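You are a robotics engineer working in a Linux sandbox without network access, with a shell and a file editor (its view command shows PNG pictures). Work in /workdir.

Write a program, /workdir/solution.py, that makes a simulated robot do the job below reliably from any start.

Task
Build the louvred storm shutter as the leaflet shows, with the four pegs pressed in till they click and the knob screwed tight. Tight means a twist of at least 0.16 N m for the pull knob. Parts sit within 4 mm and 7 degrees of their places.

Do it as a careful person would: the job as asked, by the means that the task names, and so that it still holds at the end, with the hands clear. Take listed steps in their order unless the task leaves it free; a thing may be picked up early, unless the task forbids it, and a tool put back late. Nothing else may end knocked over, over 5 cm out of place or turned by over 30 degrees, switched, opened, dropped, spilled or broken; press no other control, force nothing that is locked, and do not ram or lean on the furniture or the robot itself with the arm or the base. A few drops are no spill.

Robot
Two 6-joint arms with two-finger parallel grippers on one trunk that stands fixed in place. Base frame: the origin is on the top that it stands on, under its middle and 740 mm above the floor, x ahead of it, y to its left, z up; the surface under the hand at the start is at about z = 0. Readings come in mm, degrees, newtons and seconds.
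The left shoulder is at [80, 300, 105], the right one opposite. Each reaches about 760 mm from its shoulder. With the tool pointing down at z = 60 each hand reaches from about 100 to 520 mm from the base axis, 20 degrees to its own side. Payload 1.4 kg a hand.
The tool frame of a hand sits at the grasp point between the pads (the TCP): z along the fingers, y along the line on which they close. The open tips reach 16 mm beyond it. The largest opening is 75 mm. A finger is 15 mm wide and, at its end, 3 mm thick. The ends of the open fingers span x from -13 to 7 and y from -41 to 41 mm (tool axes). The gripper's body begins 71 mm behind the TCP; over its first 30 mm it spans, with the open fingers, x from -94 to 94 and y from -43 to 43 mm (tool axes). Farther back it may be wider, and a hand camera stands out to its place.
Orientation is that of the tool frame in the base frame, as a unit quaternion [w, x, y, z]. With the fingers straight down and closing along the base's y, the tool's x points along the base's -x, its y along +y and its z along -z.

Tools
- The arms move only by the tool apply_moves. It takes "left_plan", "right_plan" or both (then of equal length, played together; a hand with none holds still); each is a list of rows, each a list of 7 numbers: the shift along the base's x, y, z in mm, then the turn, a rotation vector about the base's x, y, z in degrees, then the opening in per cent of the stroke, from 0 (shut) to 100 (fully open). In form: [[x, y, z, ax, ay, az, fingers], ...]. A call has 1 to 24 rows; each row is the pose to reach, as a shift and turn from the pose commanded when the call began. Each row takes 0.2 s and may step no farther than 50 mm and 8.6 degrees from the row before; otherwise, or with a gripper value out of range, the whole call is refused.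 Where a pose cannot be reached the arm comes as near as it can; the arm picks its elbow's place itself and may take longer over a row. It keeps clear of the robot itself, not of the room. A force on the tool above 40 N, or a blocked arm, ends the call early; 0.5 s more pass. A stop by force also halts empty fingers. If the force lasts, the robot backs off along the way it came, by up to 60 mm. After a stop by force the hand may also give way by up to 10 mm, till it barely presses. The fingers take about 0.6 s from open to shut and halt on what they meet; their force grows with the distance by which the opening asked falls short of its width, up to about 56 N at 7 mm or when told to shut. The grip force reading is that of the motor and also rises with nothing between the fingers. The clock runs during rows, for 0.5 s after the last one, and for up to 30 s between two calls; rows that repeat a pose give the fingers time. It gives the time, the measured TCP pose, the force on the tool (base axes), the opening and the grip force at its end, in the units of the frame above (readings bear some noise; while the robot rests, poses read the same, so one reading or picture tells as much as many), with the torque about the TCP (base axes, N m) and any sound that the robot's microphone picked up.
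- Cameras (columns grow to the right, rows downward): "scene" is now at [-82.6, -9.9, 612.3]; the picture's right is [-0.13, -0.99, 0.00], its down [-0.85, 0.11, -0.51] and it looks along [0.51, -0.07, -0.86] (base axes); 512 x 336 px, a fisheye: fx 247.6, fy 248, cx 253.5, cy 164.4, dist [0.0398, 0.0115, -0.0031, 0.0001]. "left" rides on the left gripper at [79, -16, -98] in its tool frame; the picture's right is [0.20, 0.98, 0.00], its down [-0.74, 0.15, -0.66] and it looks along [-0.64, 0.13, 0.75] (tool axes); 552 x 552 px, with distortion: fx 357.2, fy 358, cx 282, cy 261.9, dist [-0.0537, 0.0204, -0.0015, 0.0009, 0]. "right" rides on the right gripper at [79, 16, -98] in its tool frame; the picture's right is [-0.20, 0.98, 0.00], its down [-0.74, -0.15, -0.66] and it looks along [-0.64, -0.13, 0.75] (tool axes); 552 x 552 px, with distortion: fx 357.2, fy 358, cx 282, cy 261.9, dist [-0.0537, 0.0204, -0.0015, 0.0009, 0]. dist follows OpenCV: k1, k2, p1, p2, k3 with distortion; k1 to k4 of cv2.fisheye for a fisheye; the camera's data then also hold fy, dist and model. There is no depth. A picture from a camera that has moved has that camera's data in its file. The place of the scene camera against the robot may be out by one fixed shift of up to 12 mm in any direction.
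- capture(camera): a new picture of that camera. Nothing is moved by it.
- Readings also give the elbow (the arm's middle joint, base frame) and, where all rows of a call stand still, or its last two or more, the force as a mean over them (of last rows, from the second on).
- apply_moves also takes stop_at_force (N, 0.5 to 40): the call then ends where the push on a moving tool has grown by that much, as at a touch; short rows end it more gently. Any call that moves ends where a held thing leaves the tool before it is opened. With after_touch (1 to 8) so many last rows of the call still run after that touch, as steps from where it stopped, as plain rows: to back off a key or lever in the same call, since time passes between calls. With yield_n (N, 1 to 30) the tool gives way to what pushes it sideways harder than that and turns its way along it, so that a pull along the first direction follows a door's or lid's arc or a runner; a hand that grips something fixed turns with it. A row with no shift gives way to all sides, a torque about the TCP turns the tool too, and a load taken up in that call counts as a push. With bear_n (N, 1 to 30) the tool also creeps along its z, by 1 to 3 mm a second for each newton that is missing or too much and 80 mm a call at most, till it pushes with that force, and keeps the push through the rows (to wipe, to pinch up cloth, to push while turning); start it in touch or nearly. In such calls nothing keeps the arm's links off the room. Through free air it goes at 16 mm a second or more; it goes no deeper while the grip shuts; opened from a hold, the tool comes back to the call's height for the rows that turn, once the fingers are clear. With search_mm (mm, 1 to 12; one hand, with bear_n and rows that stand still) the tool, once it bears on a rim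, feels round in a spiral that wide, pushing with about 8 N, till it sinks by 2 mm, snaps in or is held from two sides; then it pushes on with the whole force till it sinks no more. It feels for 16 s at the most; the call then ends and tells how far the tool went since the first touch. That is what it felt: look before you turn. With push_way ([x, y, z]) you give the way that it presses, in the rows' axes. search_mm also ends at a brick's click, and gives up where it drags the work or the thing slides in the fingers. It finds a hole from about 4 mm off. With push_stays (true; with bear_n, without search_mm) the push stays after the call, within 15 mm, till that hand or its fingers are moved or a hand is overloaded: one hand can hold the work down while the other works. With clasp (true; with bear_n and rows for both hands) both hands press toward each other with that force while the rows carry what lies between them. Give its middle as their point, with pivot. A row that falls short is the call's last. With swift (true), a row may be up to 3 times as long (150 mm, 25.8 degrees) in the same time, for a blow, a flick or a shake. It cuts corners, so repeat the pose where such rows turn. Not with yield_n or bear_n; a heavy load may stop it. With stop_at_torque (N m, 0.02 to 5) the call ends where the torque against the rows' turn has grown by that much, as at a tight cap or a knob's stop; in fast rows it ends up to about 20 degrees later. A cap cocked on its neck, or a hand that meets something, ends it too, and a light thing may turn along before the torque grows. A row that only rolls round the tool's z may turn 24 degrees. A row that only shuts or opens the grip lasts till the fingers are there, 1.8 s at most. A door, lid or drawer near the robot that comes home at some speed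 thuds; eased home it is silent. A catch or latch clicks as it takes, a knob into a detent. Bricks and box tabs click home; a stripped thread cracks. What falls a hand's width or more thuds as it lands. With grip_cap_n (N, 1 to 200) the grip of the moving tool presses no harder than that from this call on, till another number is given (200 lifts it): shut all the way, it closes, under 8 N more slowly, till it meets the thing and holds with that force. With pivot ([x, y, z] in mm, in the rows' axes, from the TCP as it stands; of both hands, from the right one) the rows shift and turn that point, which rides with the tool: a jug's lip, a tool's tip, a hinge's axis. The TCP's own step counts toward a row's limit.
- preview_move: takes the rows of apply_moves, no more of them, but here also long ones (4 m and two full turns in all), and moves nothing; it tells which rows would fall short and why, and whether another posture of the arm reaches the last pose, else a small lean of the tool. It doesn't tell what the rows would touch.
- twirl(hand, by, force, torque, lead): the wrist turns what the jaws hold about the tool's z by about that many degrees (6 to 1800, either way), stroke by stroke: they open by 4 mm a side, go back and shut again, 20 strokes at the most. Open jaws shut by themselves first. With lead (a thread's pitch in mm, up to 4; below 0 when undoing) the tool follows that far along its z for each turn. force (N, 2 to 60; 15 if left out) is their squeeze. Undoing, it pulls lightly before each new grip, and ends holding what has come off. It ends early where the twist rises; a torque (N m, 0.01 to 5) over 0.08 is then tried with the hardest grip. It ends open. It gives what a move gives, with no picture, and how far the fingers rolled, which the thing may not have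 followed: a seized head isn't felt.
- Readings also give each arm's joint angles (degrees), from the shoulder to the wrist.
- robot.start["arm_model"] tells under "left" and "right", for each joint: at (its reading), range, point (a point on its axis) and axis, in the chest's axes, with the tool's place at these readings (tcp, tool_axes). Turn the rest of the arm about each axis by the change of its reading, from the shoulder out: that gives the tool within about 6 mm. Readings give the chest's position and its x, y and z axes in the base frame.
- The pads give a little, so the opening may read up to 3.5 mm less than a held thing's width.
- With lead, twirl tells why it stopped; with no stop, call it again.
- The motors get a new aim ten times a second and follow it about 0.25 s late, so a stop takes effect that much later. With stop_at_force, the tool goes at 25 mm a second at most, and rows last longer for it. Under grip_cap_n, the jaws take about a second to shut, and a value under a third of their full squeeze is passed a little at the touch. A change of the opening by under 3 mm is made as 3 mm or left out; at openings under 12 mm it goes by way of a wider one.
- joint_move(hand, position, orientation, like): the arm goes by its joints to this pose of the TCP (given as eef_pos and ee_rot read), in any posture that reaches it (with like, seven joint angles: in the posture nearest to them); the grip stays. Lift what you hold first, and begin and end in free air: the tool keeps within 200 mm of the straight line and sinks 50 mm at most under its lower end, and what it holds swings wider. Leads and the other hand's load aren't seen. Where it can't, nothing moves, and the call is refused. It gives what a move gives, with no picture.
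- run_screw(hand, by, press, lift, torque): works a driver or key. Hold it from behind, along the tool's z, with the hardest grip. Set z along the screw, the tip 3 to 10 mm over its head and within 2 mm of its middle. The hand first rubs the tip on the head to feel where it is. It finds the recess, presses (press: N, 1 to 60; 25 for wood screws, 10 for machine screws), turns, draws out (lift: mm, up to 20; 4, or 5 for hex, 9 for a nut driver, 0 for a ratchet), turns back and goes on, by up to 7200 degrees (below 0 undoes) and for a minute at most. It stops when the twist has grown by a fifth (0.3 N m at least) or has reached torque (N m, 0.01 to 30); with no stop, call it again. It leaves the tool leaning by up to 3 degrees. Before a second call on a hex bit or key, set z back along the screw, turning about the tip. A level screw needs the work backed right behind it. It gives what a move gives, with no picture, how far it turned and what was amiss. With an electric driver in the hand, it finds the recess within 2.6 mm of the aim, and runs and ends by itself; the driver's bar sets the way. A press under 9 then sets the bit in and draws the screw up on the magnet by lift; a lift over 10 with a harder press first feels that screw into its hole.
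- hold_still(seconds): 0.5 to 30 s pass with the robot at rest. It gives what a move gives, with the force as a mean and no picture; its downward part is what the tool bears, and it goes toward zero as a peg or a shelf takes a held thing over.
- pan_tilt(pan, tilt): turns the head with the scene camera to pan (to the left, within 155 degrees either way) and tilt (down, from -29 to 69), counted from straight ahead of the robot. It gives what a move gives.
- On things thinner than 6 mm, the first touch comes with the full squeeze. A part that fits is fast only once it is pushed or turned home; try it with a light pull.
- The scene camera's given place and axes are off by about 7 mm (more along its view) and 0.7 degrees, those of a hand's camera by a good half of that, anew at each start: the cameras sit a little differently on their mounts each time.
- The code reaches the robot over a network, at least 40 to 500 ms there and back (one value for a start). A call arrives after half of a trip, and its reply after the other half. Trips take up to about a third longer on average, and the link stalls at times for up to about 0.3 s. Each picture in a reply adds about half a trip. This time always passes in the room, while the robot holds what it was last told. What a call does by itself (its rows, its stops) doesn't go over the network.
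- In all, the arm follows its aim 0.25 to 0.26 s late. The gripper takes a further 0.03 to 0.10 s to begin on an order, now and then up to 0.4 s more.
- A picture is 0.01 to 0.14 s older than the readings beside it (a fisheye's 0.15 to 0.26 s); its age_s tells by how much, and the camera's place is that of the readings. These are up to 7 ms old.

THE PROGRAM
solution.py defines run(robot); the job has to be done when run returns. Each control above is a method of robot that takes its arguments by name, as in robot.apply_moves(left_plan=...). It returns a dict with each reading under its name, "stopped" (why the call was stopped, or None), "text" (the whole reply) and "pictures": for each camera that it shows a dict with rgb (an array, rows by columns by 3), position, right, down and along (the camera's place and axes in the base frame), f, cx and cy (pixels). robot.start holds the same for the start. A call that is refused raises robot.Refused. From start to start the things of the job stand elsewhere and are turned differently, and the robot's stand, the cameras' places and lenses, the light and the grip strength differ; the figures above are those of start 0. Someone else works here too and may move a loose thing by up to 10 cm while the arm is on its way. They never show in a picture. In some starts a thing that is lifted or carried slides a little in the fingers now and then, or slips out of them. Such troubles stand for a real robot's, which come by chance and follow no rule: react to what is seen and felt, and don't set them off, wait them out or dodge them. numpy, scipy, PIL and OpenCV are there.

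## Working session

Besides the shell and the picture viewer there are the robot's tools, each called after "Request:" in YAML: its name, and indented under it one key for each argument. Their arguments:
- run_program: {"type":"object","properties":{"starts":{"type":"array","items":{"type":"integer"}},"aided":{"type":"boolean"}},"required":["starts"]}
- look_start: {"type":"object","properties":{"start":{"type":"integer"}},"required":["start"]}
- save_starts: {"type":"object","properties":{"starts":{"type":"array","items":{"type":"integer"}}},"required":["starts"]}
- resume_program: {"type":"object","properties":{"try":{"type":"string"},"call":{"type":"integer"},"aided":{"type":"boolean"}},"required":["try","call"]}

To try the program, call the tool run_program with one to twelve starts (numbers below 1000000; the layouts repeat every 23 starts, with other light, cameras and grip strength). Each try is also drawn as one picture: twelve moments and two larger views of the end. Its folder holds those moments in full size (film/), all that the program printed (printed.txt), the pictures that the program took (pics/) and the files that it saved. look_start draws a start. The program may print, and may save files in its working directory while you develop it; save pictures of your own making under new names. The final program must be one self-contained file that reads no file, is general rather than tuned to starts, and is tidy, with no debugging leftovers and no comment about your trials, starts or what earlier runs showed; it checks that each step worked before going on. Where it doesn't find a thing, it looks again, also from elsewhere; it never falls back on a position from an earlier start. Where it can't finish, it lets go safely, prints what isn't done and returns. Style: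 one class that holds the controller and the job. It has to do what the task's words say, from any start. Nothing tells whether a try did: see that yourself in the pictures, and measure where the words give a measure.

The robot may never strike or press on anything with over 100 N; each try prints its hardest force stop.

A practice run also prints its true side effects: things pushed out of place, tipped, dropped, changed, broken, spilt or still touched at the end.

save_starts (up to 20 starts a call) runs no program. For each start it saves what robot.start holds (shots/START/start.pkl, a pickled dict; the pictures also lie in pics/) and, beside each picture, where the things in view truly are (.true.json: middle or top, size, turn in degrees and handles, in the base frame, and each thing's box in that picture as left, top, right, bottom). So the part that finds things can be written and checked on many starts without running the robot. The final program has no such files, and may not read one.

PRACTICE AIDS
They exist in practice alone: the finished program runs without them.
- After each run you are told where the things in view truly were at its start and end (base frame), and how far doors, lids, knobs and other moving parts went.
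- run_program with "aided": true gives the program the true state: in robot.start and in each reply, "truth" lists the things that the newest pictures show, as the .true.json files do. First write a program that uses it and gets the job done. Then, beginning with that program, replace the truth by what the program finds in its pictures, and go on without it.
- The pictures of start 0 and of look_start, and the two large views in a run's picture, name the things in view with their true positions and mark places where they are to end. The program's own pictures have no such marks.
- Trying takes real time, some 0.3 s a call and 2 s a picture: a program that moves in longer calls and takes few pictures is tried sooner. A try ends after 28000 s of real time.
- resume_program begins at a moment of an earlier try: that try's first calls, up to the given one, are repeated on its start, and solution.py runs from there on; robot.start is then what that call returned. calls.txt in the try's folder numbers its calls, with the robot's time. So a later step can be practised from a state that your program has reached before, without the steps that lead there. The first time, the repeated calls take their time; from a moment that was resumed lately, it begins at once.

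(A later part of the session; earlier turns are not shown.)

```bash
cd /workdir/dev; cat p8_build.py
```

```text
    # ------------------------------------------------------------ seating the parts

    def sight(self, arm):
        """Measures the load against the frame; gives whether the frame was made out."""
        picture = self.photograph(arm)
        if not self.see_load(arm, picture):
            raise Setback(f"the {arm.hand} camera does not make out the {arm.load.shape.name} in the hand")
        return self.see_frame(arm, picture) is not None

    def line_up(self, arm, goal, tolerance):
        """Brings the load to the goal by eye."""
        for _ in range(5):
            seen = self.sight(arm)
            corners = arm.load.shape.corners
            miss = np.linalg.norm(apply(arm.load.pose, corners) - apply(goal, corners), axis=1).max()
            print('  miss', round(miss, 1), gap(arm.load.pose, goal))
            self.settle(arm, goal @ inverse(arm.hold), min(max(tolerance / 2, 0.6), 2))
            if length(gap(arm.load.pose, goal)[:3]) > 6:
                break
            if seen and miss < tolerance:
                return
        raise Setback(f"the {arm.load.shape.name} does not line up")

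    def lower(self, arm, goal, up, pace=0.25):
        """Takes the load to the goal, and gives by how much it stays short of it."""
        self.glide(arm, goal @ inverse(arm.hold), pace, free=False)
        print('  lowered', gap(goal, arm.load.pose))
        return (arm.load.pose[:3, 3] - goal[:3, 3]) @ up

    def deepest(self, arm, home, up, opening, least):
        """How far short of home the load has to be let go, for the fingers to open freely."""
        room = self.room(arm)
        return next((short for short in np.arange(least, 20, 0.5)
                     if room.clearance(arm.joints(shift(up * short) @ home @ inverse(arm.hold)), opening) > 1), 20)

    def leave(self, arm, seat, opening):
        """Lets the load go in its seat."""
        seat.part = arm.load
        self.let_go(arm, opening)

    def inspect(self, arm, seat, doubt, mm, degrees):
        """Measures the part in the seat, if need be from other sides; one that is too far off counts as loose."""
        part = seat.part
        for view in range(4):
            if view:
                arm = self.face(part.bounds(), 200 if part.shape.round else 280) or arm
            picture = self.photograph(arm)
            self.see_frame(arm, picture)
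            if self.measure(arm, picture, part, doubt + part.doubt(2.5 * view + 0.1)):
                off = seat.misfit()
                print('  seated', off)
                if (np.abs(off[:3]) < mm).all() and (np.abs(off[3:]) < degrees).all():
                    return
                if view:
                    break
        else:
            self.lose(part)
        seat.part = None
        raise Setback(f"the {part.shape.name} is not in its seat")

    def insert_slat(self, arm, seat, goal):
        """Dips one end of the slat between the rails and draws it against its rail, so that the other end clears."""
        slat, up = arm.load, seat.up
        home = seat.home @ inverse(seat.pose) @ goal
        under = -home[:3, 1] * np.sign(home[2, 1])

        def staged(end, short, ahead, lean, sink):
            return nudged(home, np.append(short * up + ahead * end + sink * under, lean * cross(up, end)))

        ends = np.outer([1, -1], home[:3, 0] * np.sign(inverse(arm.hold)[0, 3]))
        end = min(ends, key=lambda end: self.ease(arm, staged(end, 72, -3, 5, 1) @ inverse(arm.hold)) - end @ ends[0] / 2)
        self.travel(arm, arm.joints(staged(end, 72, -3, 5, 1) @ inverse(arm.hold)))
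        for _ in range(3):
            self.line_up(arm, staged(end, 68, -3, 5, 1), 6)
            for stage in ((56, -3, 5, 1), (56, 5.5, 5, 1), (46, 4, 0, 1.5), (30, 0.5, 0, 0.5)):
                self.lower(arm, staged(end, *stage), up, 0.2)
            self.sight(arm)
            shorts = (apply(slat.pose @ inverse(home), home[:3, 3] + 98 * ends) - home[:3, 3]) @ up
            print('  now', gap(home, slat.pose), shorts)
            if shorts.max() < 39:
                break
            self.lower(arm, staged(end, 68, 0, 0, 0), up)
        else:
            raise Setback("the slat does not go into its slots")
        self.lower(arm, shift(up * self.deepest(arm, home, up, 12, 8)) @ home, up)
        self.leave(arm, seat, 14)
        slat.pose = home
        self.rise(arm, 50 * up)
        self.inspect(arm, seat, spread(home, [0.7, 0.7, 2], [1, 1.5, 0.5]), [10, 4, 3.5], [12, 2.5, 3])

    def lay_strip(self, arm, seat, goal):
        """Sets the strip's near end down, draws it against the end rail, and then lowers the far end."""
        strip, home = arm.load, seat.home @ inverse(seat.pose) @ goal
        near = home[:3, 0] * np.sign(inverse(arm.hold)[0, 3])
        inward = unit((self.frame.pose[:3, 3] - home[:3, 3]) * [1, 1, 0])
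        heel = shift(home[:3, 3] + 147 * near - 6 * Z)

        def staged(rise, ahead, aside, lean):
            return shift(rise * Z + ahead * near + aside * inward) @ heel @ turn(cross(Z, near) * lean) @ inverse(heel) @ home

        self.travel(arm, arm.joints(staged(40, -5, 3, 3) @ inverse(arm.hold)))
        for _ in range(3):
            self.line_up(arm, staged(18, -5, 3, 3), 3)
            for stage in ((1.5, -5, 3, 3), (1.5, 4, 2.5, 3), (2, 3.5, 2.5, -0.7), (2, 2, 0.3, -0.7)):
                self.lower(arm, staged(*stage), Z, 0.15)
            self.sight(arm)
            ends = apply(strip.pose @ inverse(home), heel[:3, 3] - np.outer([0, 294], near))
            print('  now', gap(home, strip.pose), ends[:, 2])
            if (ends[:, 2] < [RAIL_TOP - 2, RAIL_TOP - 3.5]).all():
                break
            self.lower(arm, staged(18, 0, 3, 3), Z)
        else:
            raise Setback("the cover strip does not go down between the rails")
        self.leave(arm, seat, 28)
        strip.pose = home
        self.glide(arm, shift(45 * Z + 25 * near) @ arm.pose(), 0.5)
        self.inspect(arm, seat, spread(home, [2, 2, 0.5], [0.5, 0.2, 0.5]), [3, 4, 2.5], 4)

    def strip_offset(self, arm, home):
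        """By how much the strip's hole lies beside the frame's hole under this peg."""
        strip = min(self.all_of(STRIP), key=lambda strip: length(strip.pose[:3, 3] - home[:3, 3]))
        self.measure(arm, self.photograph(arm), strip, spread(strip.pose, [0.7, 0.7, 0.2], [0.2, 0.05, 0.2]))
        holes = apply(strip.pose, np.outer([-136.2, 136.2], X))
        return min((holes - home[:3, 3]) * [1, 1, 0], key=length)

    def start_peg(self, arm, seat, goal):
        """Feeds the peg through the strip's hole, pecking round if need be, and stands it in the frame's."""
        peg, home = arm.load, seat.home @ inverse(seat.pose) @ goal
        self.travel(arm, arm.joints(shift(Z * 60) @ home @ inverse(arm.hold)))
        self.line_up(arm, shift(Z * 42) @ home, 8)
        self.clicked = False
        offset, across = self.strip_offset(arm, home), arm.pose()[:3, 1] * [1, 1, 0]
        print('  offset', offset)
        pecks = np.array([[0, 0], [2.3, 0], [-2.3, 0], [0, 2], [0, -2], [4.6, 0], [-4.6, 0]]) @ [cross(across, Z), across]
        for peck in pecks:
            self.line_up(arm, shift(offset + peck + Z * 30) @ home, 1.2)
            if self.lower(arm, shift(offset + peck + Z * 15) @ home, Z, 0.08) < 7:
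                break
            self.lower(arm, shift(offset + peck + Z * 28) @ home, Z)
        else:
            raise Setback("the peg does not find the strip's hole")
        short = self.deepest(arm, home, Z, 24, 8)
        for peck in pecks:
            self.settle(arm, shift(peck + Z * 16) @ home @ inverse(arm.hold), 0.8)
            self.lower(arm, shift(peck + Z * short) @ home, Z, 0.08)
            self.sight(arm)
            print('  in hole', short, gap(home, peg.pose))
            if peg.pose[2, 3] - home[2, 3] < max(PEG_STARTED, short + 1.5):
                break
        else:
            raise Setback("the peg does not find the frame's hole")
        self.leave(arm, seat, 28)
        peg.pose = shift(Z * 10) @ home
        self.glide(arm, shift(Z * 15) @ arm.pose() @ shift(-30 * Z), 0.4)
        self.inspect(arm, seat, spread(home, [2, 2, 3], 3), [5, 5, PEG_STARTED + 0.5], 10)

    def press_peg(self, seat):
        """Presses on the peg's head with shut fingertips, harder and harder till it clicks."""
        peg, top, options = seat.part, seat.home[:3, 3] + 8 * Z, []
        tools = combined(shift(top), fan(Z, range(0, 360, 15)), fan(Y, (-10, -20, -30, -40)), DOWN, shift([-6, 0, -15]))
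        for arm in self.arms:
            room = self.room(arm, [peg])
            for T in tools:
                effort = self.effort(arm, room, T, [35 * (Z - T[:3, 2] / 2)], 0)
                if effort < math.inf:
                    levers = (carried(top - T[:3, 3]) @ jacobian(arm.hand, arm.joints(T)))[2]
                    options.append((effort + 2 * np.abs(levers[3:]).sum() + angle(T[:3, 2], -Z) / 10, len(options), arm, T, levers))
        if not options:
            raise Setback("no hand can press the peg")
        arm, T, levers = min(options)[2:]
        print('  press with', arm.hand, min(options)[0], angle(T[:3, 2], -Z), levers)
        above = shift(35 * (Z - T[:3, 2] / 2)) @ T
        arm.opening = 30
        self.travel(arm, arm.joints(above))
        picture = self.photograph(arm)
        self.see_frame(arm, picture)
        self.measure(arm, picture, peg, spread(peg.pose, [1, 1, 3], 2))
        proud = max(peg.pose[2, 3] - seat.home[2, 3], 0)
        beside = (apply(peg.pose, 8 * Z) - top) * [1, 1, 0]
        print('  proud', proud, gap(seat.home, peg.pose))
        arm.opening = 0
        self.glide(arm, shift(beside + Z * (proud + 12)) @ T)
        self.settle(arm, shift(beside + Z * (proud + 5)) @ T)
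        self.glide(arm, T, 0.1, free=False)
        q = arm.joints(T)
        for newtons in range(5, 36, 5):
            if self.clicked or length(gap(T, arm.pose())[:2]) > 9:
                break
            lead = np.degrees(-newtons * np.degrees(levers) / 1000 / arm.STIFFNESS)
            reply = self.sweep(arm, [q + arm.lag(q, np.sign(lead) * (np.abs(lead) > 0.3)) + lead], 0.2)
            print('  press', newtons, gap(T, arm.pose()), reply[arm.hand + '_wrist_force'])
        self.sweep(arm, [q], 0.3)
        self.glide(arm, shift(Z * 20) @ T, free=False)
        arm.opening = 30
        self.glide(arm, above, free=False)
        peg.pose = seat.home if self.clicked else peg.pose
        self.inspect(arm, seat, spread(seat.home, [0.7, 0.7, 2 if self.clicked else 5], 1.5), [4, 4, 5 if self.clicked else 2.5], 6)

    def stroke(self, arm, seat):
        """The longest run of tool poses, 5 degrees apart, by which the arm can turn the knob on its stud."""
        upright = pose_of(seat.home[:3, 3] + KNOB_GRIP * Z, arm_base(arm.hand) - seat.home[:3, 3], -Z)
        tools, room = upright @ fan(Z, range(-150, 151, 5)), self.room(arm, self.all_of(KNOB))
        free = [self.effort(arm, room, T, [6 * Z], 44) < math.inf for T in tools]
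        runs = [[n for n, _ in run] for usable, run in itertools.groupby(enumerate(free), lambda each: each[1]) if usable]
        tools = tools[max(runs, key=len, default=[])]
        ends = np.flatnonzero(self.ease(arm, shift(35 * Z) @ tools) < math.inf)
        return tools[ends[0]:ends[-1] + 1] if len(ends) else tools[:0]

    def roll(self, arm, tools, height, free=False):
        """Takes the tool through these poses, raised by the height; gives the torque then felt about the vertical."""
        reply = self.follow(arm, [arm.joints(shift(height * Z) @ T) for T in tools], free=free)
        return abs(reply[arm.hand + "_torque"][2])

    def start_knob(self, arm, seat, goal):
        """Sets the knob on its stud, turns it back to find the thread, and then gives it a first turn."""
        knob, tools = arm.load, self.stroke(arm, seat)
        if len(tools) < 10:
            raise Setback("the hand has no room to turn the knob")
        first = int(np.argmin(self.ease(arm, shift(35 * Z) @ tools) - tools[:, :3, 0] @ self.frame.pose[:3, 1]))
        home = pose_of(seat.home[:3, 3], (tools[first] @ arm.hold)[:3, 0], Z)
        self.make_way(arm, arm.joints(tools, rough=True))
        self.travel(arm, arm.joints(shift(Z * 35) @ home @ inverse(arm.hold)))
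        self.line_up(arm, shift(Z * 25) @ home, 8)
        self.line_up(arm, shift(Z * 14) @ home, 1.2)
        for peck in 1.2 * np.array([0 * X, 0 * X, X, -X, Y, -Y]):
            self.settle(arm, shift(peck + Z * 11) @ home @ inverse(arm.hold), 0.6)
            self.lower(arm, shift(peck + Z * 3) @ home, Z, 0.08)
            self.sight(arm)
            print('  on stud', gap(home, knob.pose))
            if knob.pose[2, 3] - home[2, 3] < 7.5:
                break
        else:
            raise Setback("the knob does not find its stud")
        turns = tools @ inverse(tools[first]) @ home @ inverse(arm.hold)
        self.roll(arm, turns[first::-1], 4)
        self.roll(arm, turns, 3.5)
        self.leave(arm, seat, 44)
        knob.pose = shift(Z * 5.5) @ home
        self.glide(arm, shift(Z * 25) @ arm.pose())
        self.inspect(arm, seat, spread(home, [1, 1, 2], 2), [3, 3, 9], 8)

    def screw_knob(self, seat):
        """Runs the knob down with a light grip that slips at the end, then turns it firmly till it is tight."""
        knob = seat.part
        arm, tools = max(((arm, self.stroke(arm, seat)) for arm in self.arms), key=lambda option: len(option[1]))
        if len(tools) < 10:
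            raise Setback("no hand has room to turn the knob")
        arm.opening, before, friction, firm = 44, math.inf, 0.0, 0
        self.make_way(arm, arm.joints(tools, rough=True))
        self.travel(arm, arm.joints(shift(32 * Z) @ tools[0]))
        for _ in range(3600 // (5 * len(tools)) + 4):
            picture = self.photograph(arm)
            self.see_frame(arm, picture)
            if not self.measure(arm, picture, knob, spread(seat.home, [0.3, 0.3, 1], 0.5)):
                self.inspect(arm, seat, spread(seat.home, [1, 1, 2], 2), [3, 3, 9], 8)
                raise Setback("the knob is not to be made out on its stud")
            height = seat.misfit()[2]
            firm += firm > 0 or height < 2 and before - height < len(tools) / 180
            before = height
            self.settle(arm, shift(height * Z) @ tools[0], 2)
            self.grip(arm, 0, grip_cap_n=15 if not firm else 45 if firm < 3 else 200)
            for piece in np.array_split(np.arange(1, len(tools)), len(tools) // 3 if firm else 1):
                twist = self.roll(arm, tools[piece], height - 0.5) - friction
                print('  twist', round(height, 2), firm, round(twist, 2), friction)
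                if firm and twist > TIGHT:
                    break
            self.grip(arm, 44)
            felt = self.roll(arm, tools[piece[-1]::-1], height, free=True)
            friction = friction if firm else felt
            if firm and twist > TIGHT:
                self.glide(arm, shift(30 * Z) @ arm.pose())
                self.inspect(arm, seat, spread(seat.home, [1, 1, 1], 1), 3, 6)
                return
        raise Setback("the knob does not come tight")

    # ------------------------------------------------------------ the job

    def lay_out_seats(self):
        """The seats in the leaflet's order."""
        F, lean = self.frame.pose, turn(X * SLOT_LEAN)
        self.seats = [Seat(f"slat {n + 1}", SLAT, F @ shift([0, 102 - SLOT_PITCH * n, 23.9]) @ lean, (F @ lean)[:3, 2], 10, 62)
                      for n in range(SLAT.count)]
        self.seats += [Seat(f"cover strip {n + 1}", STRIP, F @ shift([x, 0, COMB_TOP + 6]) @ turn(Z * 90), Z, 5, 40)
                       for n, x in enumerate((89.25, -89.25))]
        self.seats += [Seat(f"peg {n + 1}", PEG, F @ shift(hole + 19.6 * Z), Z, 13, 45) for n, hole in enumerate(PEG_HOLES)]
        self.seats += [Seat("knob", KNOB, F @ shift([0, 159, RAIL_TOP + 14.8]), Z, 5, 35)]

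    def recover(self, afresh):
        """After a setback: notes a part that was lost, gets the hands out of harm's way and, if asked, empties them."""
        for arm in self.arms:
            if arm.load and arm.width < arm.grasp.width - 4.5:
                self.lose(arm.load)
                arm.load = None
            with contextlib.suppress(Setback):
                if arm.pose()[2, 3] < 100:
                    self.rise(arm, 50 * steepest(arm.pose()))
            with contextlib.suppress(Setback):
                if arm.load and afresh:
                    self.set_aside(arm)

    def fill(self, seat):
        if seat.part is None:
            insert = {SLAT: self.insert_slat, STRIP: self.lay_strip, PEG: self.start_peg, KNOB: self.start_knob}[seat.kind]
            arm, goal = self.fetch(seat)
            insert(arm, seat, goal)
        if seat.kind is PEG:
            self.press_peg(seat)
        if seat.kind is KNOB:
            self.screw_knob(seat)
        seat.done = True

    def persist(self, step, *arguments, tries=9):
        for count in range(1, tries + 1):
            try:
                return step(*arguments)
            except Setback as setback:
                print('SETBACK', setback)
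                self.recover(afresh=count % 3 == 0)
                if count == tries:
                    raise

    def prepare(self):
        for arm in self.arms:
            self.reset_aim(arm)
        self.persist(self.survey)
        self.lay_out_seats()
        for arm in self.arms:
            self.persist(self.calibrate, arm)

    def build(self):
        try:
            self.prepare()
            for last, seat in zip(self.seats[:1] + self.seats, self.seats):
                if seat.kind is not last.kind:
                    self.persist(self.survey)
                if not seat.done:
                    self.persist(self.fill, seat)
            print("The shutter is built.")
        except Setback as setback:
            print(f"Not done, as {setback}:", ", ".join(seat.name for seat in self.seats if not seat.done) or "all steps")
        for arm in self.arms:
            with contextlib.suppress(Setback):
                self.persist(self.travel, arm, RAISED, tries=3)
```

```bash
cd /workdir/dev; cat p3_things.py dbg.py; cat sm.py lg.sh
```

```text
# ---------------------------------------------------------------- the parts and the gripper

RAIL_TOP, COMB_TOP, COMB_FLOOR, STUD_TOP = 49.4, 41.6, 6.3, 59.0
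SLOT_PITCH, SLOT_LEAN = 34.0, 40.0
PEG_STARTED, KNOB_GRIP, TIGHT = 11.6, 12.0, 0.28
PEG_HOLES = [np.array([89.25 * a, 136.2 * b, COMB_TOP]) for a in (1, -1) for b in (1, -1)]
CAMERA_MOUNT = pose_of([78.6, 16.3, -97.9], [-0.203, 0.9792, 0], [-0.6432, -0.1333, 0.754])


def frame_solids():
    """The frame, its origin on the bench under its middle, its left end towards y."""
    def wall(slot, outline):
        return [(y - SLOT_PITCH * slot, z) for y, z in outline]

    upper = [(121.3, COMB_FLOOR - 0.01), (95.8, 36.7), (94.1, COMB_TOP)]
    lower = [(111.9, COMB_FLOOR - 0.01), (84.3, 39.2), (78.6, COMB_TOP)]
    teeth = [upper + [(149, 6), (149, COMB_TOP)], wall(6, lower) + [(-149, 6), (-149, COMB_TOP)]]
    teeth += [wall(slot, lower) + wall(slot + 1, upper) for slot in range(6)]
    solids = []
    for s in (1, -1):
        comb = [s * 78.3, s * 101]
        solids += [box([s * 100.4, s * 115], [-170, 170], [0, RAIL_TOP]),
                   box([-115, 115], [s * 148.5, s * 170], [0, RAIL_TOP]), box(comb, [-149, 149], [0, COMB_FLOOR])]
        solids += [prism(tooth, comb) for tooth in teeth]
    return solids


def gripper_solids(hand, width):
    """Fingers, carriage and body in the tool's frame; the left gripper mirrors the right one."""
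    waist = [[-28.4, 0.8, -11.8], [6.7, 0.75, -11.8], [6.7, 7.5, -11.8], [-22.4, 4.8, -11.8]]
    tip = waist + [[6.7, 0, 15], [-4.2, 0, 15], [6.7, 2.8, 15], [-4.2, 2.8, 15], [-17, 0.05, 1]]
    solids = [box([-20, 6.7], np.array([-23.1, 35.4]) - width / 2, [-64, -70]), box([-94, 0], [-44, 37], [-70.8, -100])]
    for s, thick, top in ((1, 26.1, -62.2), (-1, 23.1, -65)):
        root = waist + [[6.7, 22.9, -48.6], [6.7, thick, -56.6], [6.7, thick, top], [6.7, 4.1, top],
                        [-62.3, 3.15, -48.8], [-72.3, 4.65, top], [-30, thick - 2, top]]
        solids += [(np.array(piece) + Y * width / 2) * [1, s, 1] for piece in (tip, root)]
    return [solid * [1, -SIDE[hand], 1] for solid in solids]


def nominal_mount(hand):
    return CAMERA_MOUNT if hand == "right" else np.diag([1, -1, 1, 1.0]) @ CAMERA_MOUNT @ np.diag([-1, 1, 1, 1.0])


TIP_CORNERS = np.array([[6.7, 0, 15], [-4.2, 0, 15], [-17, 0, 1]])
PAD = np.array([0, 0, 9.0])


class Grasp:
    """A way to hold a part: the tool's pose in the part's frame, the width held, and what speaks against it."""

    def __init__(self, pose, width, cost=0.0, final=True):
        self.pose, self.width, self.cost, self.final = pose, width, cost, final
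        self.opening = width + 18


def pinches(spot, down, along, depth, width, pitches, best=0, cost=0.0, final=False):
    """Grasps that reach depth beyond spot, the camera towards along and raised by each pitch.

    Only a final grasp serves to put the part in its seat; the others serve to turn it or pass it on.
    """
    grasps = []
    for pitch in pitches:
        c, s = math.cos(math.radians(pitch)), math.sin(math.radians(pitch))
        T = pose_of(spot, along * c - down * s, down * c + along * s) @ shift(-PAD)
        T = shift(down * (depth - ((apply(T, TIP_CORNERS) - spot) @ down).max())) @ T
        grasps.append(Grasp(T, width, cost + (pitch - best) ** 2 / 500, final))
    return grasps


class Kind(Shape):
    """A kind of thing to be found: how many there are, and the poses in which one can lie on the bench.

    A part also has the turns that leave it looking the same, and its grasps.
    """

    def __init__(self, name, count, colour, solids, rests=(np.eye(4),), turns=(np.eye(4),), grasps=(), **options):
        super().__init__(colour, solids, **options)
        self.name, self.count, self.turns, self.grasps = name, count, np.array(turns), grasps
        self.rests = [shift(-Z * apply(T, self.corners)[:, 2].min()) @ T for T in rests]
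        self.round = len(turns) > 4


FLIPS, ROLLS = [np.eye(4), turn(X * 180), turn(Y * 180), turn(Z * 180)], fan(Z, range(0, 360, 15))
FRAME = Kind("frame", 1, "teal", frame_solids(), step=4.0, holes=[(hole, 4.4, 1) for hole in PEG_HOLES])
SLAT = Kind("slat", 7, "white", [box([-98.5, 98.5], [-2.8, 2.8], [-20.6, 20.6])], [turn(X * 90)], FLIPS,
            pinches(np.array([43.5, 0, 20.5]), -Z, X, 16, 6, range(-50, 31, 10), -5, final=True)
            + pinches(np.array([18, 0, 20.5]), -Z, X, 16, 6, range(-20, 21, 10), cost=2.5, final=True)
            + pinches(np.array([-20, 0, 20.5]), -Z, X, 16, 6, range(-20, 21, 20), cost=2.5)
            + pinches(np.array([43.5, 3, 0]), -Y, X, 5, 41, range(-45, 31, 15)), enough=15)
STRIP = Kind("cover strip", 2, "yellow", [box([-147, 147], [-10, 10], [-6.1, 6.1])], fan(X, (0, 90)), FLIPS,
             pinches(np.array([85, 0, 6]), -Z, X, 5.5, 20, range(-30, 31, 10), final=True)
             + pinches(np.array([45, 0, 6]), -Z, X, 10, 20, range(-45, 31, 15))
             + pinches(np.array([45, 10, 0]), -Y, X, 14, 12, range(-45, 31, 15))
             + pinches(np.array([132, 0, 6]), -Z, X, 10, 20, (-48, -35, -20, 0, 20), -20, cost=2)
             + pinches(np.array([132, 10, 0]), -Y, X, 14, 12, (-48, -35, -20, 0, 20), -20, cost=2)
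             + [Grasp(turn(X * slant) @ grasp.pose, 21, 4, False) for slant in (-16, 16) for x in (45, 132)
                for grasp in pinches(np.array([x, 0, 6]), -Z, X, 7.5, 20, (-35, -15))],
             holes=[(np.array([x, 0, 6.1 * up]), 4.5, up) for x in (-136.2, 136.2) for up in (1, -1)])
PEG = Kind("peg", 4, "brown", [lathe([(8, -7.6), (8, 5), (5.5, 8)]), lathe([(2.6, -33), (4, -29.3), (4, -7)])],
           fan(Y, (-90, 180)), ROLLS,
           pinches(np.array([8, 0, -1]), -X, -Z, 15, 16, (30, 35), 35, final=True)
           + pinches(np.array([8, 0, -1]), -X, Z, 15, 16, (-40, -44, -48), -40, final=True)
           + pinches(np.array([8, 0, -1]), -X, -Z, 15, 16, (-48, *range(-40, 21, 10)))
           + pinches(np.array([8, 0, -1]), -X, Z, 15, 16, range(-30, 31, 10))
           + pinches(np.array([8, 0, -12.5]), -X, Y, 15, 41, (-48, *range(-40, 31, 10)), cost=1.5)
           + pinches(np.array([8, 0, -12.5]), -X, -Y, 15, 41, (-48, *range(-40, 31, 10)), cost=1.5)
           + pinches(np.array([8, 0, -27]), -X, -Z, 15, 8, (-49,), cost=3)
           + [grasp for s in (1, -1) for grasp in pinches(np.array([8, 5 * s, -12.5]), -X, s * Y, 12, 41, (-50.5,), cost=5)]
           + [Grasp(turn(X * slew) @ grasp.pose, 18, grasp.cost + 2.5, False) for slew in (-25, 25) for s in (1, -1)
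              for grasp in pinches(np.array([8, 0, -1]), -X, s * Z, 15, 16, range(-30, 31, 10))],
           step=1.5, enough=12)
KNOB = Kind("knob", 1, "yellow", [lathe([(14, -0.2), (14, 10), (8.6, 14)]), lathe([(9, -14), (9, 0.5)])],
            fan(Y, (0, -70, 180)), ROLLS,
            pinches(np.array([0, 0, 5]), -Z, X, 7, 28, (0,), final=True)
            + pinches(np.array([0, 0, 5]), -Z, X, 10, 28, (-51, -48, *range(-45, 46, 10)), cost=0.3)
            + pinches(np.array([0, 0, 5]), Z, X, 7.5, 28, range(-45, 41, 15), cost=0.3),
            step=1.5, enough=15)
PARTS = SLAT, STRIP, PEG, KNOB
RACK_SLOTS = [shift([0, 31 * n, 28.5]) for n in range(-3, 4)]
RACK = Kind("rack of slats", 1, "white", [apply(slot, SLAT.corners) for slot in RACK_SLOTS], step=4.0)
RACK.rests = [np.eye(4)]
BLOCK = Kind("peg block", 1, "pale", [box([-95, 95], [-25, 25], [0, 22])])
REST = Kind("rest", 1, "pale", [box([x - 8, x + 8], [-50, 50], [0, 14]) for x in (-90, 90)]
            + [box([-90, 90], [-8, 8], [0, 10])])
LEAFLET = Shape("white", [box([-215, 215], [-5, 120], [0, 312])], 1000.0)
HOLDER = Shape("pale", [box([-70, 70], [-111, 111], [0, 22])])
BATTENS = Shape("pale", [box([s * 115, s * 131], [-95, 95], [0, 20]) for s in (1, -1)]
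                + [box([-65, 65], [s * 170, s * 186], [0, 20]) for s in (1, -1)], 100.0)
STUD = Shape("dark", [box([-4, 4], [155, 163], [RAIL_TOP, STUD_TOP])])
WALL = Shape("wood", [box([-900, 900], [-100, 0], [0, 900])], 1000.0)
TRUNK = Shape("dark", [box([-120, 25], [-44, 44], [0, 700])]
              + [box([5, 115], [y - 55, y + 55], [0, 88]) for y in (-300, 300)], 100.0)
GUARDED = Shape("dark", [box([-135, 55], [-73, 73], [0, 700])]
                + [box([60 - x, 60 + x], [side - y, side + y], [-60, z]) for side in (-300, 300)
                   for x, y, z in ((80, 129, 60), (57, 57, 117))], 1000.0)

CELL = 2.0
MAP = np.stack(np.meshgrid(np.arange(-80, 780, CELL), np.arange(-1100, 1100, CELL), 0, indexing="ij"), -1)[:, :, 0]


# ======== development only
import pickle, time, traceback, os
np.set_printoptions(precision=2, suppress=True, linewidth=170)
_print = print; LOG = []
def print(*a): LOG.append(' '.join(map(str, a)))
import io, base64, zlib
class Counted:
    def __init__(s, robot, n=0): s.robot, s.calls, s.start, s.Refused = robot, n, robot.start, robot.Refused
    def __getattr__(s, name):
        f = getattr(s.robot, name)
        def call(**k): s.calls += 1; return f(**k)
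        return call
def statics():
    d = {}
    for k, v in globals().items():
        if isinstance(v, Shape) or k in ('Arm', 'Thing', 'Seat', 'Place', 'Grasp'): d[k] = v
    return d
def dump(state):
    ids = {id(v): k for k, v in statics().items()}
    def conv(o):
        if id(o) in ids: return ('static', ids[id(o)])
        if isinstance(o, (Arm, Thing, Place, Grasp)):
            if id(o) not in seen: seen[id(o)] = len(objs); objs.append(None); objs[seen[id(o)]] = (type(o).__name__, conv(o.__dict__))
            return ('obj', seen[id(o)])
        if isinstance(o, dict): return ('dict', [(conv(k), conv(v)) for k, v in o.items()])
        if isinstance(o, (list, tuple, set)): return (type(o).__name__, [conv(v) for v in o])
        return ('raw', o)
    seen, objs = {}, []; top = conv(state)
    return zlib.compress(pickle.dumps((top, objs)))
def undump(blob):
    top, objs = pickle.loads(zlib.decompress(blob)); S = statics(); made = [object.__new__(S[k]) for k, _ in objs]
    def conv(o):
        k, v = o
        return {'static': lambda: S[v], 'obj': lambda: made[v], 'dict': lambda: {conv(a): conv(b) for a, b in v}, 'raw': lambda: v,
                'list': lambda: [conv(a) for a in v], 'tuple': lambda: tuple(conv(a) for a in v), 'set': lambda: {conv(a) for a in v}}[k]()
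    for m, (_, d) in zip(made, objs): m.__dict__.update(conv(d))
    return conv(top)
CK = None
class Dev(ShutterBuilder):
    def checkpoint(s, name):
        if not hasattr(s.robot, 'calls'): return
        state = {k: v for k, v in s.__dict__.items() if k not in ('robot', 'guard', 'grippers', 'outlooks', 'pic', 'last', 'seen')}
        open(f'ck_{s.robot.calls}_{name.replace(" ", "")}.bin', 'wb').write(dump(state))
    def fill(s, seat):
        s.checkpoint(seat.name); print(seat.name, f't{s.t:.0f} call{s.robot.calls}'); super().fill(seat)
    def restore(s):
        s.__dict__.update(undump(base64.b64decode(CK))); s.robot.calls = CK_CALL; [setattr(x, 'done', x.part is not None) for x in s.seats if not hasattr(x, 'done')]; s.balances = {k: v for k, v in s.balances.items() if len(v) == 3}
    n = 0; t = 0; truth = {}; store = []; texts = []; moves = []
    def take_readings(s, reply):
        s.t = reply['t']; s.last = reply; s.texts.append(reply['text'])
        return super().take_readings(reply)
    def photograph(s, arm):
        s.flush()
        data = s.robot.capture(camera=arm.hand)
        s.seen = data.get('truth', [])
        data = data['pictures'][arm.hand]
        p = Picture(data, arm.pose() @ arm.mount, s.balances.get(arm.hand)); s.balances[arm.hand] = p.balance
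        s.n += 1; p.fits = []; p.tag = f'{s.n} {arm.hand[0]} t{s.t:.0f}'; s.pic = p
        s.store.append(dict(n=s.n, hand=arm.hand, data=data, pose=p.pose, balance=p.balance, width=arm.width, tool=arm.pose(), q=arm.q, meas=[]))
        return p
    def play(s, arm, aims, **o):
        q0 = arm.q
        try: return super().play(arm, aims, **o)
        finally:
            extra = [l for l in s.last['text'].split('\n') if not l.startswith(('t:', 'left_', 'right_', 'chest', 'head')) and 'joints allow' not in l and 'stops so far' not in l]
            s.moves.append(f"t{s.t:.1f} {arm.hand[0]} rows{len(aims)} q{arm.q.round(1)} lead{(aims[-1] - arm.q).round(1)} p{arm.pose()[:3, 3].round(1)} F{s.last[arm.hand + '_wrist_force']} w{arm.width} {' '.join(extra)}")
            if extra: print('   TEXT', s.t, extra)
    def flush(s):
        p = getattr(s, 'pic', None)
        if p is None: return
        im = np.clip(p.rgb[..., ::-1] * 1.2, 0, 255).astype(np.uint8).copy()
        for f in p.fits:
            if hasattr(f, 'marks'):
                for x, g in zip(f.marks[0], f.marks[2]):
                    cv2.circle(im, tuple(np.round(np.clip(x, -999, 999) * 8).astype(int).tolist()), 8, (0, 255, 0) if g else (0, 0, 255), -1, cv2.LINE_AA, 3)
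        if not p.fisheye: im = im[::-1, ::-1].copy()
        cv2.putText(im, p.tag, (5, 24), 0, .9, (0, 255, 255), 2)
        cv2.imwrite(f'd{s.n:03d}.jpg', im); s.pic = None
    def measure(s, arm, picture, thing, doubt, *aa, **kw):
        g = thing.pose.copy(); c0 = picture.pose.copy(); t0 = time.process_time(); real = picture.fit; fits = []
        def spy(*a, **k): fits.append(real(*a, **k)); return fits[-1]
        picture.fit = spy; f = super().measure(arm, picture, thing, doubt, *aa, **kw); del picture.fit
        b = f or max(fits, key=Fit.worth); picture.fits.append(b); name = name_of(thing.shape)
        s.store[-1]['meas'].append(dict(name=name, guess=g, doubt=doubt, cam=c0, fit=b.pose, ok=f is not None, count=b.count, share=b.share))
        print(f'   #{s.n} {arm.hand[0]} {name}{"*" if thing is arm.load else ""} {"ok" if f else "NO"} n{b.count} {b.share:.2f}/{b.ends:.1f} x{len(fits)} d', gap(g, b.pose).round(1), f'{time.process_time() - t0:.1f}s')
        return f
    def settle(s, arm, goal, *a, **k):
        t = s.t; e = gap(arm.pose(), goal); ok = super().settle(arm, goal, *a, **k)
        if VERBOSE: print(f'   settle {arm.hand[0]} {ok} {s.t - t:.0f}s', e.round(1), '->', gap(arm.pose(), goal).round(1))
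        return ok
    def route(s, arm, goal, room):
        t0 = time.process_time(); p = super().route(arm, goal, room)
        if VERBOSE or p is None: print(f'   route {arm.hand[0]} t{s.t:.0f}', goal.round(), None if p is None else len(p), f'{time.process_time() - t0:.1f}s')
        return p
    def balks(s, arm, path, opening):
        r = super().balks(arm, path, opening); s.nb = getattr(s, 'nb', 0) + 1
        if r.any(): print('   balks', arm.hand[0], r.astype(int), np.round(path[-1]))
        return r
    def overview(s):
        s.flush(); p = super().overview(); s.n += 1; p.fits = []; p.tag = f'{s.n} scene t{s.t:.0f}'; s.pic = p
        return p
    def survey(s):
        super().survey()
        print('  survey', [(name_of(t.shape), t.pose[:2, 3].round().tolist()) for t in s.things if t.shape in (FRAME, STRIP, PEG, KNOB, RACK, BLOCK, REST, LEAFLET)])
    def best_plan(s, parts, seat):
        t0 = time.process_time(); part, chain = super().best_plan(parts, seat)
        gs = seat.kind.grasps
        print('  plan', '>'.join('@' + str(c.pose[:2, 3].round()) if isinstance(c, Place) else c[0].hand[0].upper() + str(gs.index(c[1]) if c[1] in gs else 'h') for c in chain), f't{s.t:.0f} {time.process_time() - t0:.1f}s')
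        return part, chain
    def forget(s, part):
        print('  forget', part.shape.name, part.pose[:3, 3].round()); super().forget(part)
    def look_at(s, point, distance, target=None):
        print('  look_at', point.round(), target and target.shape.name); super().look_at(point, distance, target)
def name_of(shape): return getattr(shape, 'name', '?')
VERBOSE = False
def run(robot):
    if CK and 'left_joint angles' not in robot.start: robot.start = robot.hold_still(seconds=0.5)
    d = Dev(Counted(robot))
    if CK: d.restore()
    try: d.build()
    except Exception: print(traceback.format_exc()[-500:])
    d.flush(); print('END t', d.t); open('log.txt', 'w').write('\n'.join(LOG) + '\n'); _print('\n'.join(l for l in LOG if not l.startswith('  '))[-300:])
    open('moves.txt', 'w').write('\n'.join(d.moves)); open('texts.txt', 'w').write('\n\n'.join(d.texts))
    pickle.dump(d.store, open('store.pkl', 'wb'))
# sm.py RUN : one line per try with seats and setbacks
import sys,glob,re
for d in sorted(glob.glob(f'/workdir/runs/*{sys.argv[1]}*')):
    o=[]; last=None
    for i,l in enumerate(open(d+'/log.txt'),1):
        m=re.match(r'(slat|cover strip|peg|knob) ?(\d?) t(\d+)',l)
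        if m: cur=m[1].split()[-1][:3]+m[2]; t=m[3]
        elif l.startswith('SETBACK'):
            txt=l[8:].strip().replace('the ','').replace('camera does not make out','cam no').replace('cover ',''); tag=cur if 'cur' in dir() else 'prep'
            o.append(f'{tag if tag!=last else ""}[{i}] {txt}'); last=tag
        elif l.startswith(('END','Not done','The shutter','Traceback','Error')): o.append(l.strip())
    if 'cur' in dir(): del cur
    print(d.split('/')[-1],'; '.join(o))
# lg.sh RUN from to : compact log
d=$(ls -d /workdir/runs/*$1 2>/dev/null | head -1); [ -z "$d" ] && d=$(ls -d /workdir/runs/*$1* | head -1)
cut -c1-${4:-130} $d/log.txt | sed -n "$2,$3p" | grep -v 'frame ok' | grep -v "\['stops so far" | sed 's/  */ /g; s/\[ /[/g; s/ [0-9.]*s$//; s/cover //'
```

```bash
cd /workdir/dev; cat p1_geom.py | sed -n 1,211p
```

```text
"""Builds the louvred storm shutter: seven slats, two cover strips, four pegs and the pull knob."""
import contextlib
import itertools
import math
import re

import cv2
import numpy as np
from scipy.sparse.csgraph import dijkstra
from scipy.spatial import ConvexHull
from scipy.spatial.distance import cdist
from scipy.spatial.transform import Rotation

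# ---------------------------------------------------------------- poses (4 x 4; mm and degrees)

X, Y, Z = np.eye(3)


def unit(v):
    return np.asarray(v, float) / np.linalg.norm(v)


def turn(rotvec):
    T = np.eye(4)
    T[:3, :3] = cv2.Rodrigues(np.radians(np.asarray(rotvec, float)))[0]
    return T


def shift(v):
    T = np.eye(4)
    T[:3, 3] = v
    return T


def fan(axis, angles):
    return np.array([turn(axis * degrees) for degrees in angles])


def combined(*factors):
    """All products of one pose out of each factor."""
    T = np.eye(4)[None]
    for factor in factors:
        T = (T[:, None] @ np.reshape(factor, (-1, 4, 4))).reshape(-1, 4, 4)
    return T


def random_turns(count, random):
    T = np.tile(np.eye(4), (count, 1, 1))
    T[:, :3, :3] = Rotation.random(count, random).as_matrix()
    return T


def cross(a, b):
    return a[..., [1, 2, 0]] * b[..., [2, 0, 1]] - a[..., [2, 0, 1]] * b[..., [1, 2, 0]]


def pose_of(position, x, z):
    """The pose with this z axis whose x axis lies nearest to the given x."""
    z = unit(z)
    y = unit(cross(z, np.asarray(x, float)))
    T = shift(position)
    T[:3, :3] = np.column_stack([cross(y, z), y, z])
    return T


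def inverse(T):
    I = np.eye(4)
    I[:3, :3] = T[:3, :3].T
    I[:3, 3] = -T[:3, :3].T @ T[:3, 3]
    return I


def apply(T, points):
    return np.asarray(points, float) @ T[:3, :3].T + T[:3, 3]


def nudged(T, step):
    """T shifted by step[:3] and turned about its origin by step[3:], both in the outer axes."""
    N = T.copy()
    N[:3, :3] = turn(step[3:])[:3, :3] @ T[:3, :3]
    N[:3, 3] += step[:3]
    return N


def gap(T, goal):
    """The step that nudges T onto goal."""
    rotvec = Rotation.from_matrix(goal[:3, :3] @ T[:3, :3].T).as_rotvec(degrees=True)
    return np.concatenate([goal[:3, 3] - T[:3, 3], rotvec])


def carried(offset):
    """Turns a step about one point into the same step about the point that lies offset from it."""
    A = np.eye(6)
    A[:3, 3:] = np.radians(cross(np.eye(3), offset)).T
    return A


def spread(T, mm, degrees):
    """The covariance of a step, from its spreads along and about the axes of T."""
    R = np.kron(np.eye(2), T[:3, :3])
    return R @ np.diag(np.concatenate([np.broadcast_to(mm, 3), np.broadcast_to(degrees, 3)]) ** 2.0) @ R.T


def length(v):
    return float(np.linalg.norm(v))


def angle(a, b):
    return math.degrees(math.acos(max(-1.0, min(1.0, float(unit(a) @ unit(b))))))


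def heading(v):
    return math.degrees(math.atan2(v[1], v[0]))


# ---------------------------------------------------------------- the arms

HANDS = ("left", "right")
SIDE = {"left": 1.0, "right": -1.0}
LIMITS = np.array([[-148, 173], [-88, 118], [2, 175], [-88, 88], [2, 178], [-118, 118]], float)
UPPER_ARM, FOREARM, WRIST_LINK, SHOULDER_OUT, ELBOW_STRAIGHT = 264.0, 252.25, 74.0, 20.0, 13.76
WRIST_IN_TOOL = np.array([-44.0, 0.0, -166.3])
DOWN = turn([0, 180, 0])
RAISED = np.array([0, -26, 74, 14, 90, 0.0])


def arm_base(hand):
    return np.array([60.0, 300.0 * SIDE[hand], 105.0])


def arm_chain(hand, q):
    """For six joint angles: the tool's pose, a point on each joint's axis, and the axes."""
    s = SIDE[hand]
    azimuth = math.radians(-s * q[0])
    out = np.array([math.cos(azimuth), math.sin(azimuth), 0.0])
    across = np.array([-out[1], out[0], 0.0])

    def rising(degrees):
        return out * math.cos(math.radians(degrees)) + Z * math.sin(math.radians(degrees))

    pitch = 90 - q[1] - q[2] - q[3]
    shoulder = arm_base(hand) + SHOULDER_OUT * out
    elbow = shoulder + UPPER_ARM * rising(90 - q[1])
    wrist = elbow + FOREARM * rising(90 + ELBOW_STRAIGHT - q[1] - q[2])
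    centre = wrist + WRIST_LINK * rising(pitch)
    swing = rising(pitch + 90)
    T = np.eye(4)
    T[:3, :3] = np.column_stack([-swing, across, rising(pitch)])
    T = turn(swing * s * (q[4] - 90)) @ T @ turn(Z * -s * q[5])
    T[:3, 3] = centre - T[:3, :3] @ WRIST_IN_TOOL
    points = np.array([arm_base(hand), shoulder, elbow, wrist, centre, centre])
    return T, points, np.array([-s * Z, across, across, across, s * swing, -s * T[:3, 2]])


def forward(hand, q):
    return arm_chain(hand, q)[0]


def jacobian(hand, q):
    """The tool's step (see gap) for one degree of each joint."""
    T, points, axes = arm_chain(hand, q)
    return np.vstack([np.radians(cross(axes, T[:3, 3] - points)).T, axes.T])


def joints_for(hand, T):
    """The joint angles for a tool pose, or for each of an array of them; NaN beyond the arm's length."""
    s = SIDE[hand]
    wx, wy, wz = np.moveaxis(T[..., :3, :3] @ WRIST_IN_TOOL + T[..., :3, 3] - arm_base(hand), -1, 0)
    azimuth = np.arctan2(wy, wx)
    ahead, left, up = (np.moveaxis(T[..., row, :3], -1, 0) for row in range(3))
    out, across = ahead * np.cos(azimuth) + left * np.sin(azimuth), left * np.cos(azimuth) - ahead * np.sin(azimuth)
    pitch = np.arctan2(up[2], out[2])
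    pitch = pitch - 2 * np.pi * (pitch > np.pi / 2)
    swing = up * np.cos(pitch) - out * np.sin(pitch)
    x = np.hypot(wx, wy) - SHOULDER_OUT - WRIST_LINK * np.cos(pitch)
    z = wz - WRIST_LINK * np.sin(pitch)
    cosine = (x * x + z * z - UPPER_ARM ** 2 - FOREARM ** 2) / (2 * UPPER_ARM * FOREARM)
    bend = np.arccos(np.where(np.abs(cosine) > 1, np.nan, cosine))
    rise = np.arctan2(z, x) + np.arctan2(FOREARM * np.sin(bend), UPPER_ARM + FOREARM * cosine)
    q = np.stack([-s * azimuth, -rise, bend, rise - bend - pitch, s * np.arcsin(np.clip(across[2], -1, 1)),
                  -s * np.arctan2(swing[1], -swing[0])], -1)
    return np.degrees(q) + [0, 90, ELBOW_STRAIGHT, -ELBOW_STRAIGHT, 90, 0]


def joint_room(q):
    """Degrees to the nearest joint limit, or to an arm so straight or so folded that it is hard to steer."""
    leans = np.radians(np.cumsum(q[..., 1:4], -1) - [0, ELBOW_STRAIGHT, 0])
    wrist_out = SHOULDER_OUT + np.sin(leans) @ [UPPER_ARM, FOREARM, WRIST_LINK]
    room = np.minimum(q - LIMITS[:, 0], LIMITS[:, 1] - q).min(-1)
    return np.fmax(np.minimum(room, np.minimum((q[..., 2] - 16) / 2, (wrist_out - 45) / 3)), -90.0)


def cheapest_path(costs, checked_cost, patience):
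    """The nodes that lead from node 0 to node 1, or None; each edge's cost is checked only when it is needed."""
    known = set()
    for _ in range(patience):
        before = dijkstra(costs, indices=0, return_predecessors=True)[1]
        if before[1] < 0:
            break
        path = [1]
        while path[0]:
            path.insert(0, int(before[path[0]]))
        fresh = [edge for edge in zip(path, path[1:]) if edge not in known]
        if not fresh:
            return path
        for edge in fresh:
            known.add(edge)
            costs[edge] = checked_cost(*edge)
            if costs[edge] == math.inf:
                break
    return None
```

```bash
cd /workdir/dev; python sm.py 036
```

```text
036_start46 str1[243] right arm was stopped: out of reach; [249] strip is not where it was; [262] right arm was stopped: out of reach; peg2[683] right arm was stopped: stopped in row 3 (right hand): force on tool passed its limit at 41 N (readings are from after stop); commanded pose is now measured one; peg3[829] peg is not where it was; [1001] peg does not line up; peg4[1179] right arm was stopped: out of reach; [1372] peg does not line up; The shutter is built.; END t 2550.5
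036_start47 sla5[121] right arm was stopped: stopped in row 11 (right hand): held thing left tool; commanded pose is now measured one; [131] left hand missed slat; [140] left hand missed slat; str1[250] right arm was stopped: stopped in row 8 (right hand): held thing left tool; commanded pose is now measured one; str2[281] strip is not where it was; [291] strip is not where it was; [358] strip does not go down between rails; [369] right hand missed strip; peg2[491] peg does not line up; peg4[581] no hand can bring a peg to its seat; [641] peg is not in its seat; The shutter is built.; END t 2242.6
036_start49 sla3[73] right arm was stopped: out of reach; [84] right arm was stopped: out of reach; [95] right arm was stopped: out of reach; peg3[417] peg is not where it was; peg4[565] peg is not in its seat; [576] right hand missed peg; [589] peg is not where it was; [622] peg is not where it was; [675] peg is not where it was; [691] peg is not where it was; [704] peg is not where it was; [782] a peg is nowhere to be seen; [813] peg is not where it was; Not done, as the peg is not where it was: peg 4, knob; END t 2438.4
036_start52 sla3[72] right arm was stopped: out of reach; [83] right arm was stopped: out of reach; [91] right arm was stopped: out of reach; peg1[475] right arm was stopped: stopped in row 4 (right hand): force on tool passed its limit at 41 N (readings are from after stop); commanded pose is now measured one; peg3[584] something is in way of left hand; [603] peg does not line up; [609] peg does not line up; [625] peg does not line up; [631] peg does not line up; [637] peg does not line up; [646] something is in way of left hand; [662] peg does not line up; [668] peg does not line up; Not done, as the peg does not line up: peg 3, peg 4, knob; END t 1891.3
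036_start54 peg3[470] peg does not line up; peg4[536] peg is not where it was; [546] peg is not where it was; [555] peg is not where it was; [572] peg is not where it was; [580] peg is not where it was; [590] peg is not where it was; [599] peg is not where it was; [609] peg is not where it was; [617] peg is not where it was; Not done, as the peg is not where it was: peg 4, knob; END t 1540.2
036_start55 str2[243] strip is not where it was; [257] right arm was stopped: out of reach; peg2[486] peg does not line up; [539] peg is not in its seat; peg3[684] peg is not where it was; [843] right arm was stopped: stopped in row 4 (right hand): arm was blocked (hand on something outside); commanded pose is now measured one; peg4[974] right arm finds no free way; [1055] right arm was stopped: out of reach; [1211] right arm finds no free way; [1249] peg does not line up; [1343] peg is not in its seat; [1375] peg does not line up; [1384] something is in way of left hand; [1419] peg does not line up; [1476] peg is not in its seat; Not done, as the peg is not in its seat: peg 4, knob; END t 2926.1
036_start56 str2[218] strip is not where it was; [227] strip is not where it was; [235] strip is not where it was; [243] strip is not where it was; peg3[449] something is in way of left hand; The shutter is built.; END t 1890.8
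036_start57 peg3[416] peg is not where it was; peg4[496] peg is not where it was; The shutter is built.; END t 1795.7
036_start58 str1[212] strip is not where it was; [220] strip is not where it was; [231] strip is not where it was; str2[290] strip is not where it was; peg1[465] right arm finds no free way; [596] right arm finds no free way; [719] something is in way of right hand; peg4[1026] right arm was stopped: out of reach; [1093] right arm was stopped: out of reach; The shutter is built.; END t 2547.2
036_start59 peg1[269] peg is not where it was; [279] peg is not where it was; [290] peg is not where it was; [342] peg does not line up; [376] right arm was stopped: stopped in row 5 (right hand): force on tool passed its limit at 40 N (readings are from after stop); commanded pose is now measured one; peg3[438] something is in way of left hand; peg4[501] no hand can bring a peg to its seat; [507] no hand can bring a peg to its seat; [515] no hand can bring a peg to its seat; [521] no hand can bring a peg to its seat; [527] no hand can bring a peg to its seat; [535] no hand can bring a peg to its seat; [541] no hand can bring a peg to its seat; [547] no hand can bring a peg to its seat; [555] no hand can bring a peg to its seat; Not done, as no hand can bring a peg to its seat: peg 4, knob; END t 1767.7
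```

```bash
cd /workdir/dev; sh lg.sh 036_start49 520 600
```

```text
 #167 r peg* ok n53 0.82/0.9 x1 d [0.1 -0.2 -0. -0.1 -0.1 0. ]
 miss 21.2 [-0.89 0.43 -21.07 0.75 0.43 -0.02]
 #168 r peg* ok n56 0.86/1.0 x1 d [-0. 0.1 0. -0.1 -0.1 0. ]
 miss 1.8 [-1.28 -0.99 -0.12 0.17 0.38 -0.31]
 #169 r strip ok n69 0.96/1.0 x1 d [-0.2 0.4 -0.2 0. -0. 0. ]
 offset [3.19 -0.82 -0. ]
 #170 r peg* ok n55 0.85/1.0 x1 d [0. -0. -0. -0.1 -0.1 0. ]
 miss 12.4 [1.98 -1.74 -12.07 0.22 0.44 -0.32]
 #171 r peg* ok n54 0.83/0.9 x1 d [0. -0. 0. -0.1 -0.1 0. ]
 miss 1.8 [0.26 0.02 -1.68 0. 0.49 -0.17]
 #172 r peg* ok n52 0.81/0.9 x1 d [-0. 0.1 0. 0. -0.1 0. ]
 miss 1.3 [1.11 0.5 -0.32 0.15 0.08 0.23]
 #173 r peg* ok n54 0.84/1.0 x1 d [-0. 0. -0. -0.1 -0.1 0. ]
 miss 0.8 [-0.42 -0.4 0.39 -0.12 0.19 -0.01]
 lowered [-0.73 -0.03 1.58 -0.32 0.29 0.05]
 lowered [-0.32 0.6 2. -0.19 0.35 0.63]
 #174 r peg* ok n26 0.74/0.8 x4 d [0.2 -0.3 0.9 -0.1 -0. -0. ]
 in hole 8.0 [0.24 0.22 11.54 -0.22 0.11 0.58]
 #175 r peg ok n56 0.92/0.9 x1 d [0. -1.5 0.5 -0.1 0.1 0.1]
 seated [0.01 -1.44 10.53 -0.08 0.09 0. ]
 press with right 3.0182959104494484 10.000000000000012 [0. -2.98 -4.41 -0.03 -0.09 -0. ]
 #176 r peg ok n46 0.92/1.0 x1 d [0.2 0.6 -3.3 -0.5 0.1 0.1]
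 proud 7.275045965228458 [0.24 -0.84 7.28 -0.11 0.72 120.22]
 press 5 [3.9 -3.7 6.07 -0.92 -1.08 -0.09] [2.0, -3.4, 15.2]
 press 10 [3.98 -4.37 5.63 -1.13 -1.07 -0.23] [0.9, -3.6, 18.6]
 press 15 [3.15 -5.28 3.26 -1.36 -0.68 -0.2 ] [1.0, -3.3, 21.5]
 press 20 [2. -5.24 1.34 -1.22 -0.3 -0.31] [1.3, -3.3, 24.9]
 press 25 [2.14 -5.68 0.61 -1.31 -0.25 -0.33] [0.4, -2.3, 27.2]
 press 30 [2.11 -5.65 0.17 -1.31 -0.25 -0.33] [1.9, -3.1, 33.0]
 press 35 [1.57 -5.63 -0.27 -1.33 -0.11 -0.35] [1.2, -3.8, 35.4]
 #177 r peg ok n39 0.78/0.8 x7 d [1.1 0.3 1.4 -0.3 0.4 -0. ]
 seated [1.25 -0.54 8.69 -0.82 0.6 0. ]
 #178 r peg ok n42 0.82/0.8 x1 d [0.6 -1.7 -2.5 0.6 -1. -1.6]
 seated [1.86 -2.19 6.2 -0.17 -0.37 -0. ]
SETBACK the peg is not in its seat
peg 4 t1710 call1418
 balks r [0 0 1 1 0] [-105. -11. 142. 77. 50. 49.]
 balks r [0 0 1 0] [-91. -22. 144. 74. 44. 67.]
 balks r [0 0 1 0 0] [-102. -16. 141. 77. 52. 54.]
 balks r [0 0 1 0] [-88. -25. 143. 74. 47. 72.]
 balks r [0 0 1 0] [-86. -28. 141. 74. 51. 77.]
 plan @[236. -404.]>R4>@[235. -402.] t1710
 #179 r peg ok n37 0.93/0.9 x1 d [0.7 0.3 -0.6 -0.5 1.4 4.3]
 #180 r peg ok n50 1.00/1.0 x1 d [-0.5 -1. 0.4 0.1 0.4 -0.7]
 closed to 26.0
SETBACK the right hand missed the peg
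peg 4 t1737 call1460
 look_at [237. -404. 67.] peg
 forget peg [237. -404. 67.]
 #181 r peg ok n40 0.66/0.5 x11 d [-0.7 1. 2.8 -0.6 -0.3 0.1]
 balks r [0 1 1 1 1] [-111. 3. 144. 75. 47. 37.]
 balks r [0 0 1 1 0] [-106. -10. 142. 76. 50. 49.]
 balks r [0 0 1 0 0] [-100. -19. 141. 76. 54. 60.]
 balks r [0 0 1 0] [-91. -22. 144. 74. 44. 67.]
 plan @[235. -405.]>R6>@[230. 18.]>R0>@[235. -402.] t1739
 balks r [0 0 1 1 0] [-106. -10. 142. 76. 50. 49.]
 #182 r peg NO n55 0.47/0.5 x7 d [1.8 2.3 0.7 -0.6 -0.7 0.4]
SETBACK the peg is not where it was
peg 4 t1771 call1499
 look_at [235. -405. 60.] peg
 forget peg [235. -405. 60.]
 look_at [235. -405. 10.] None
 survey [('?', [621.0, -270.0]), ('frame', [324.0, -266.0]), ('peg block', [305.0, -652.0]), ('rest', [376.0, -520.0]), ('cover
 look_at [235. -405. 59.] None
 #185 l rest ok n219 0.66/0.7 x5 d [-3.5 -1.7 -2.3 0.7 -0.3 -0.9]
 #185 l peg ok n50 0.58/0.5 x11 d [0. -0.1 6.6 0.1 0.1 1.9]
 balks r [0 1 1 1 1] [1. -44. 137. 67. 126. 60.]
```

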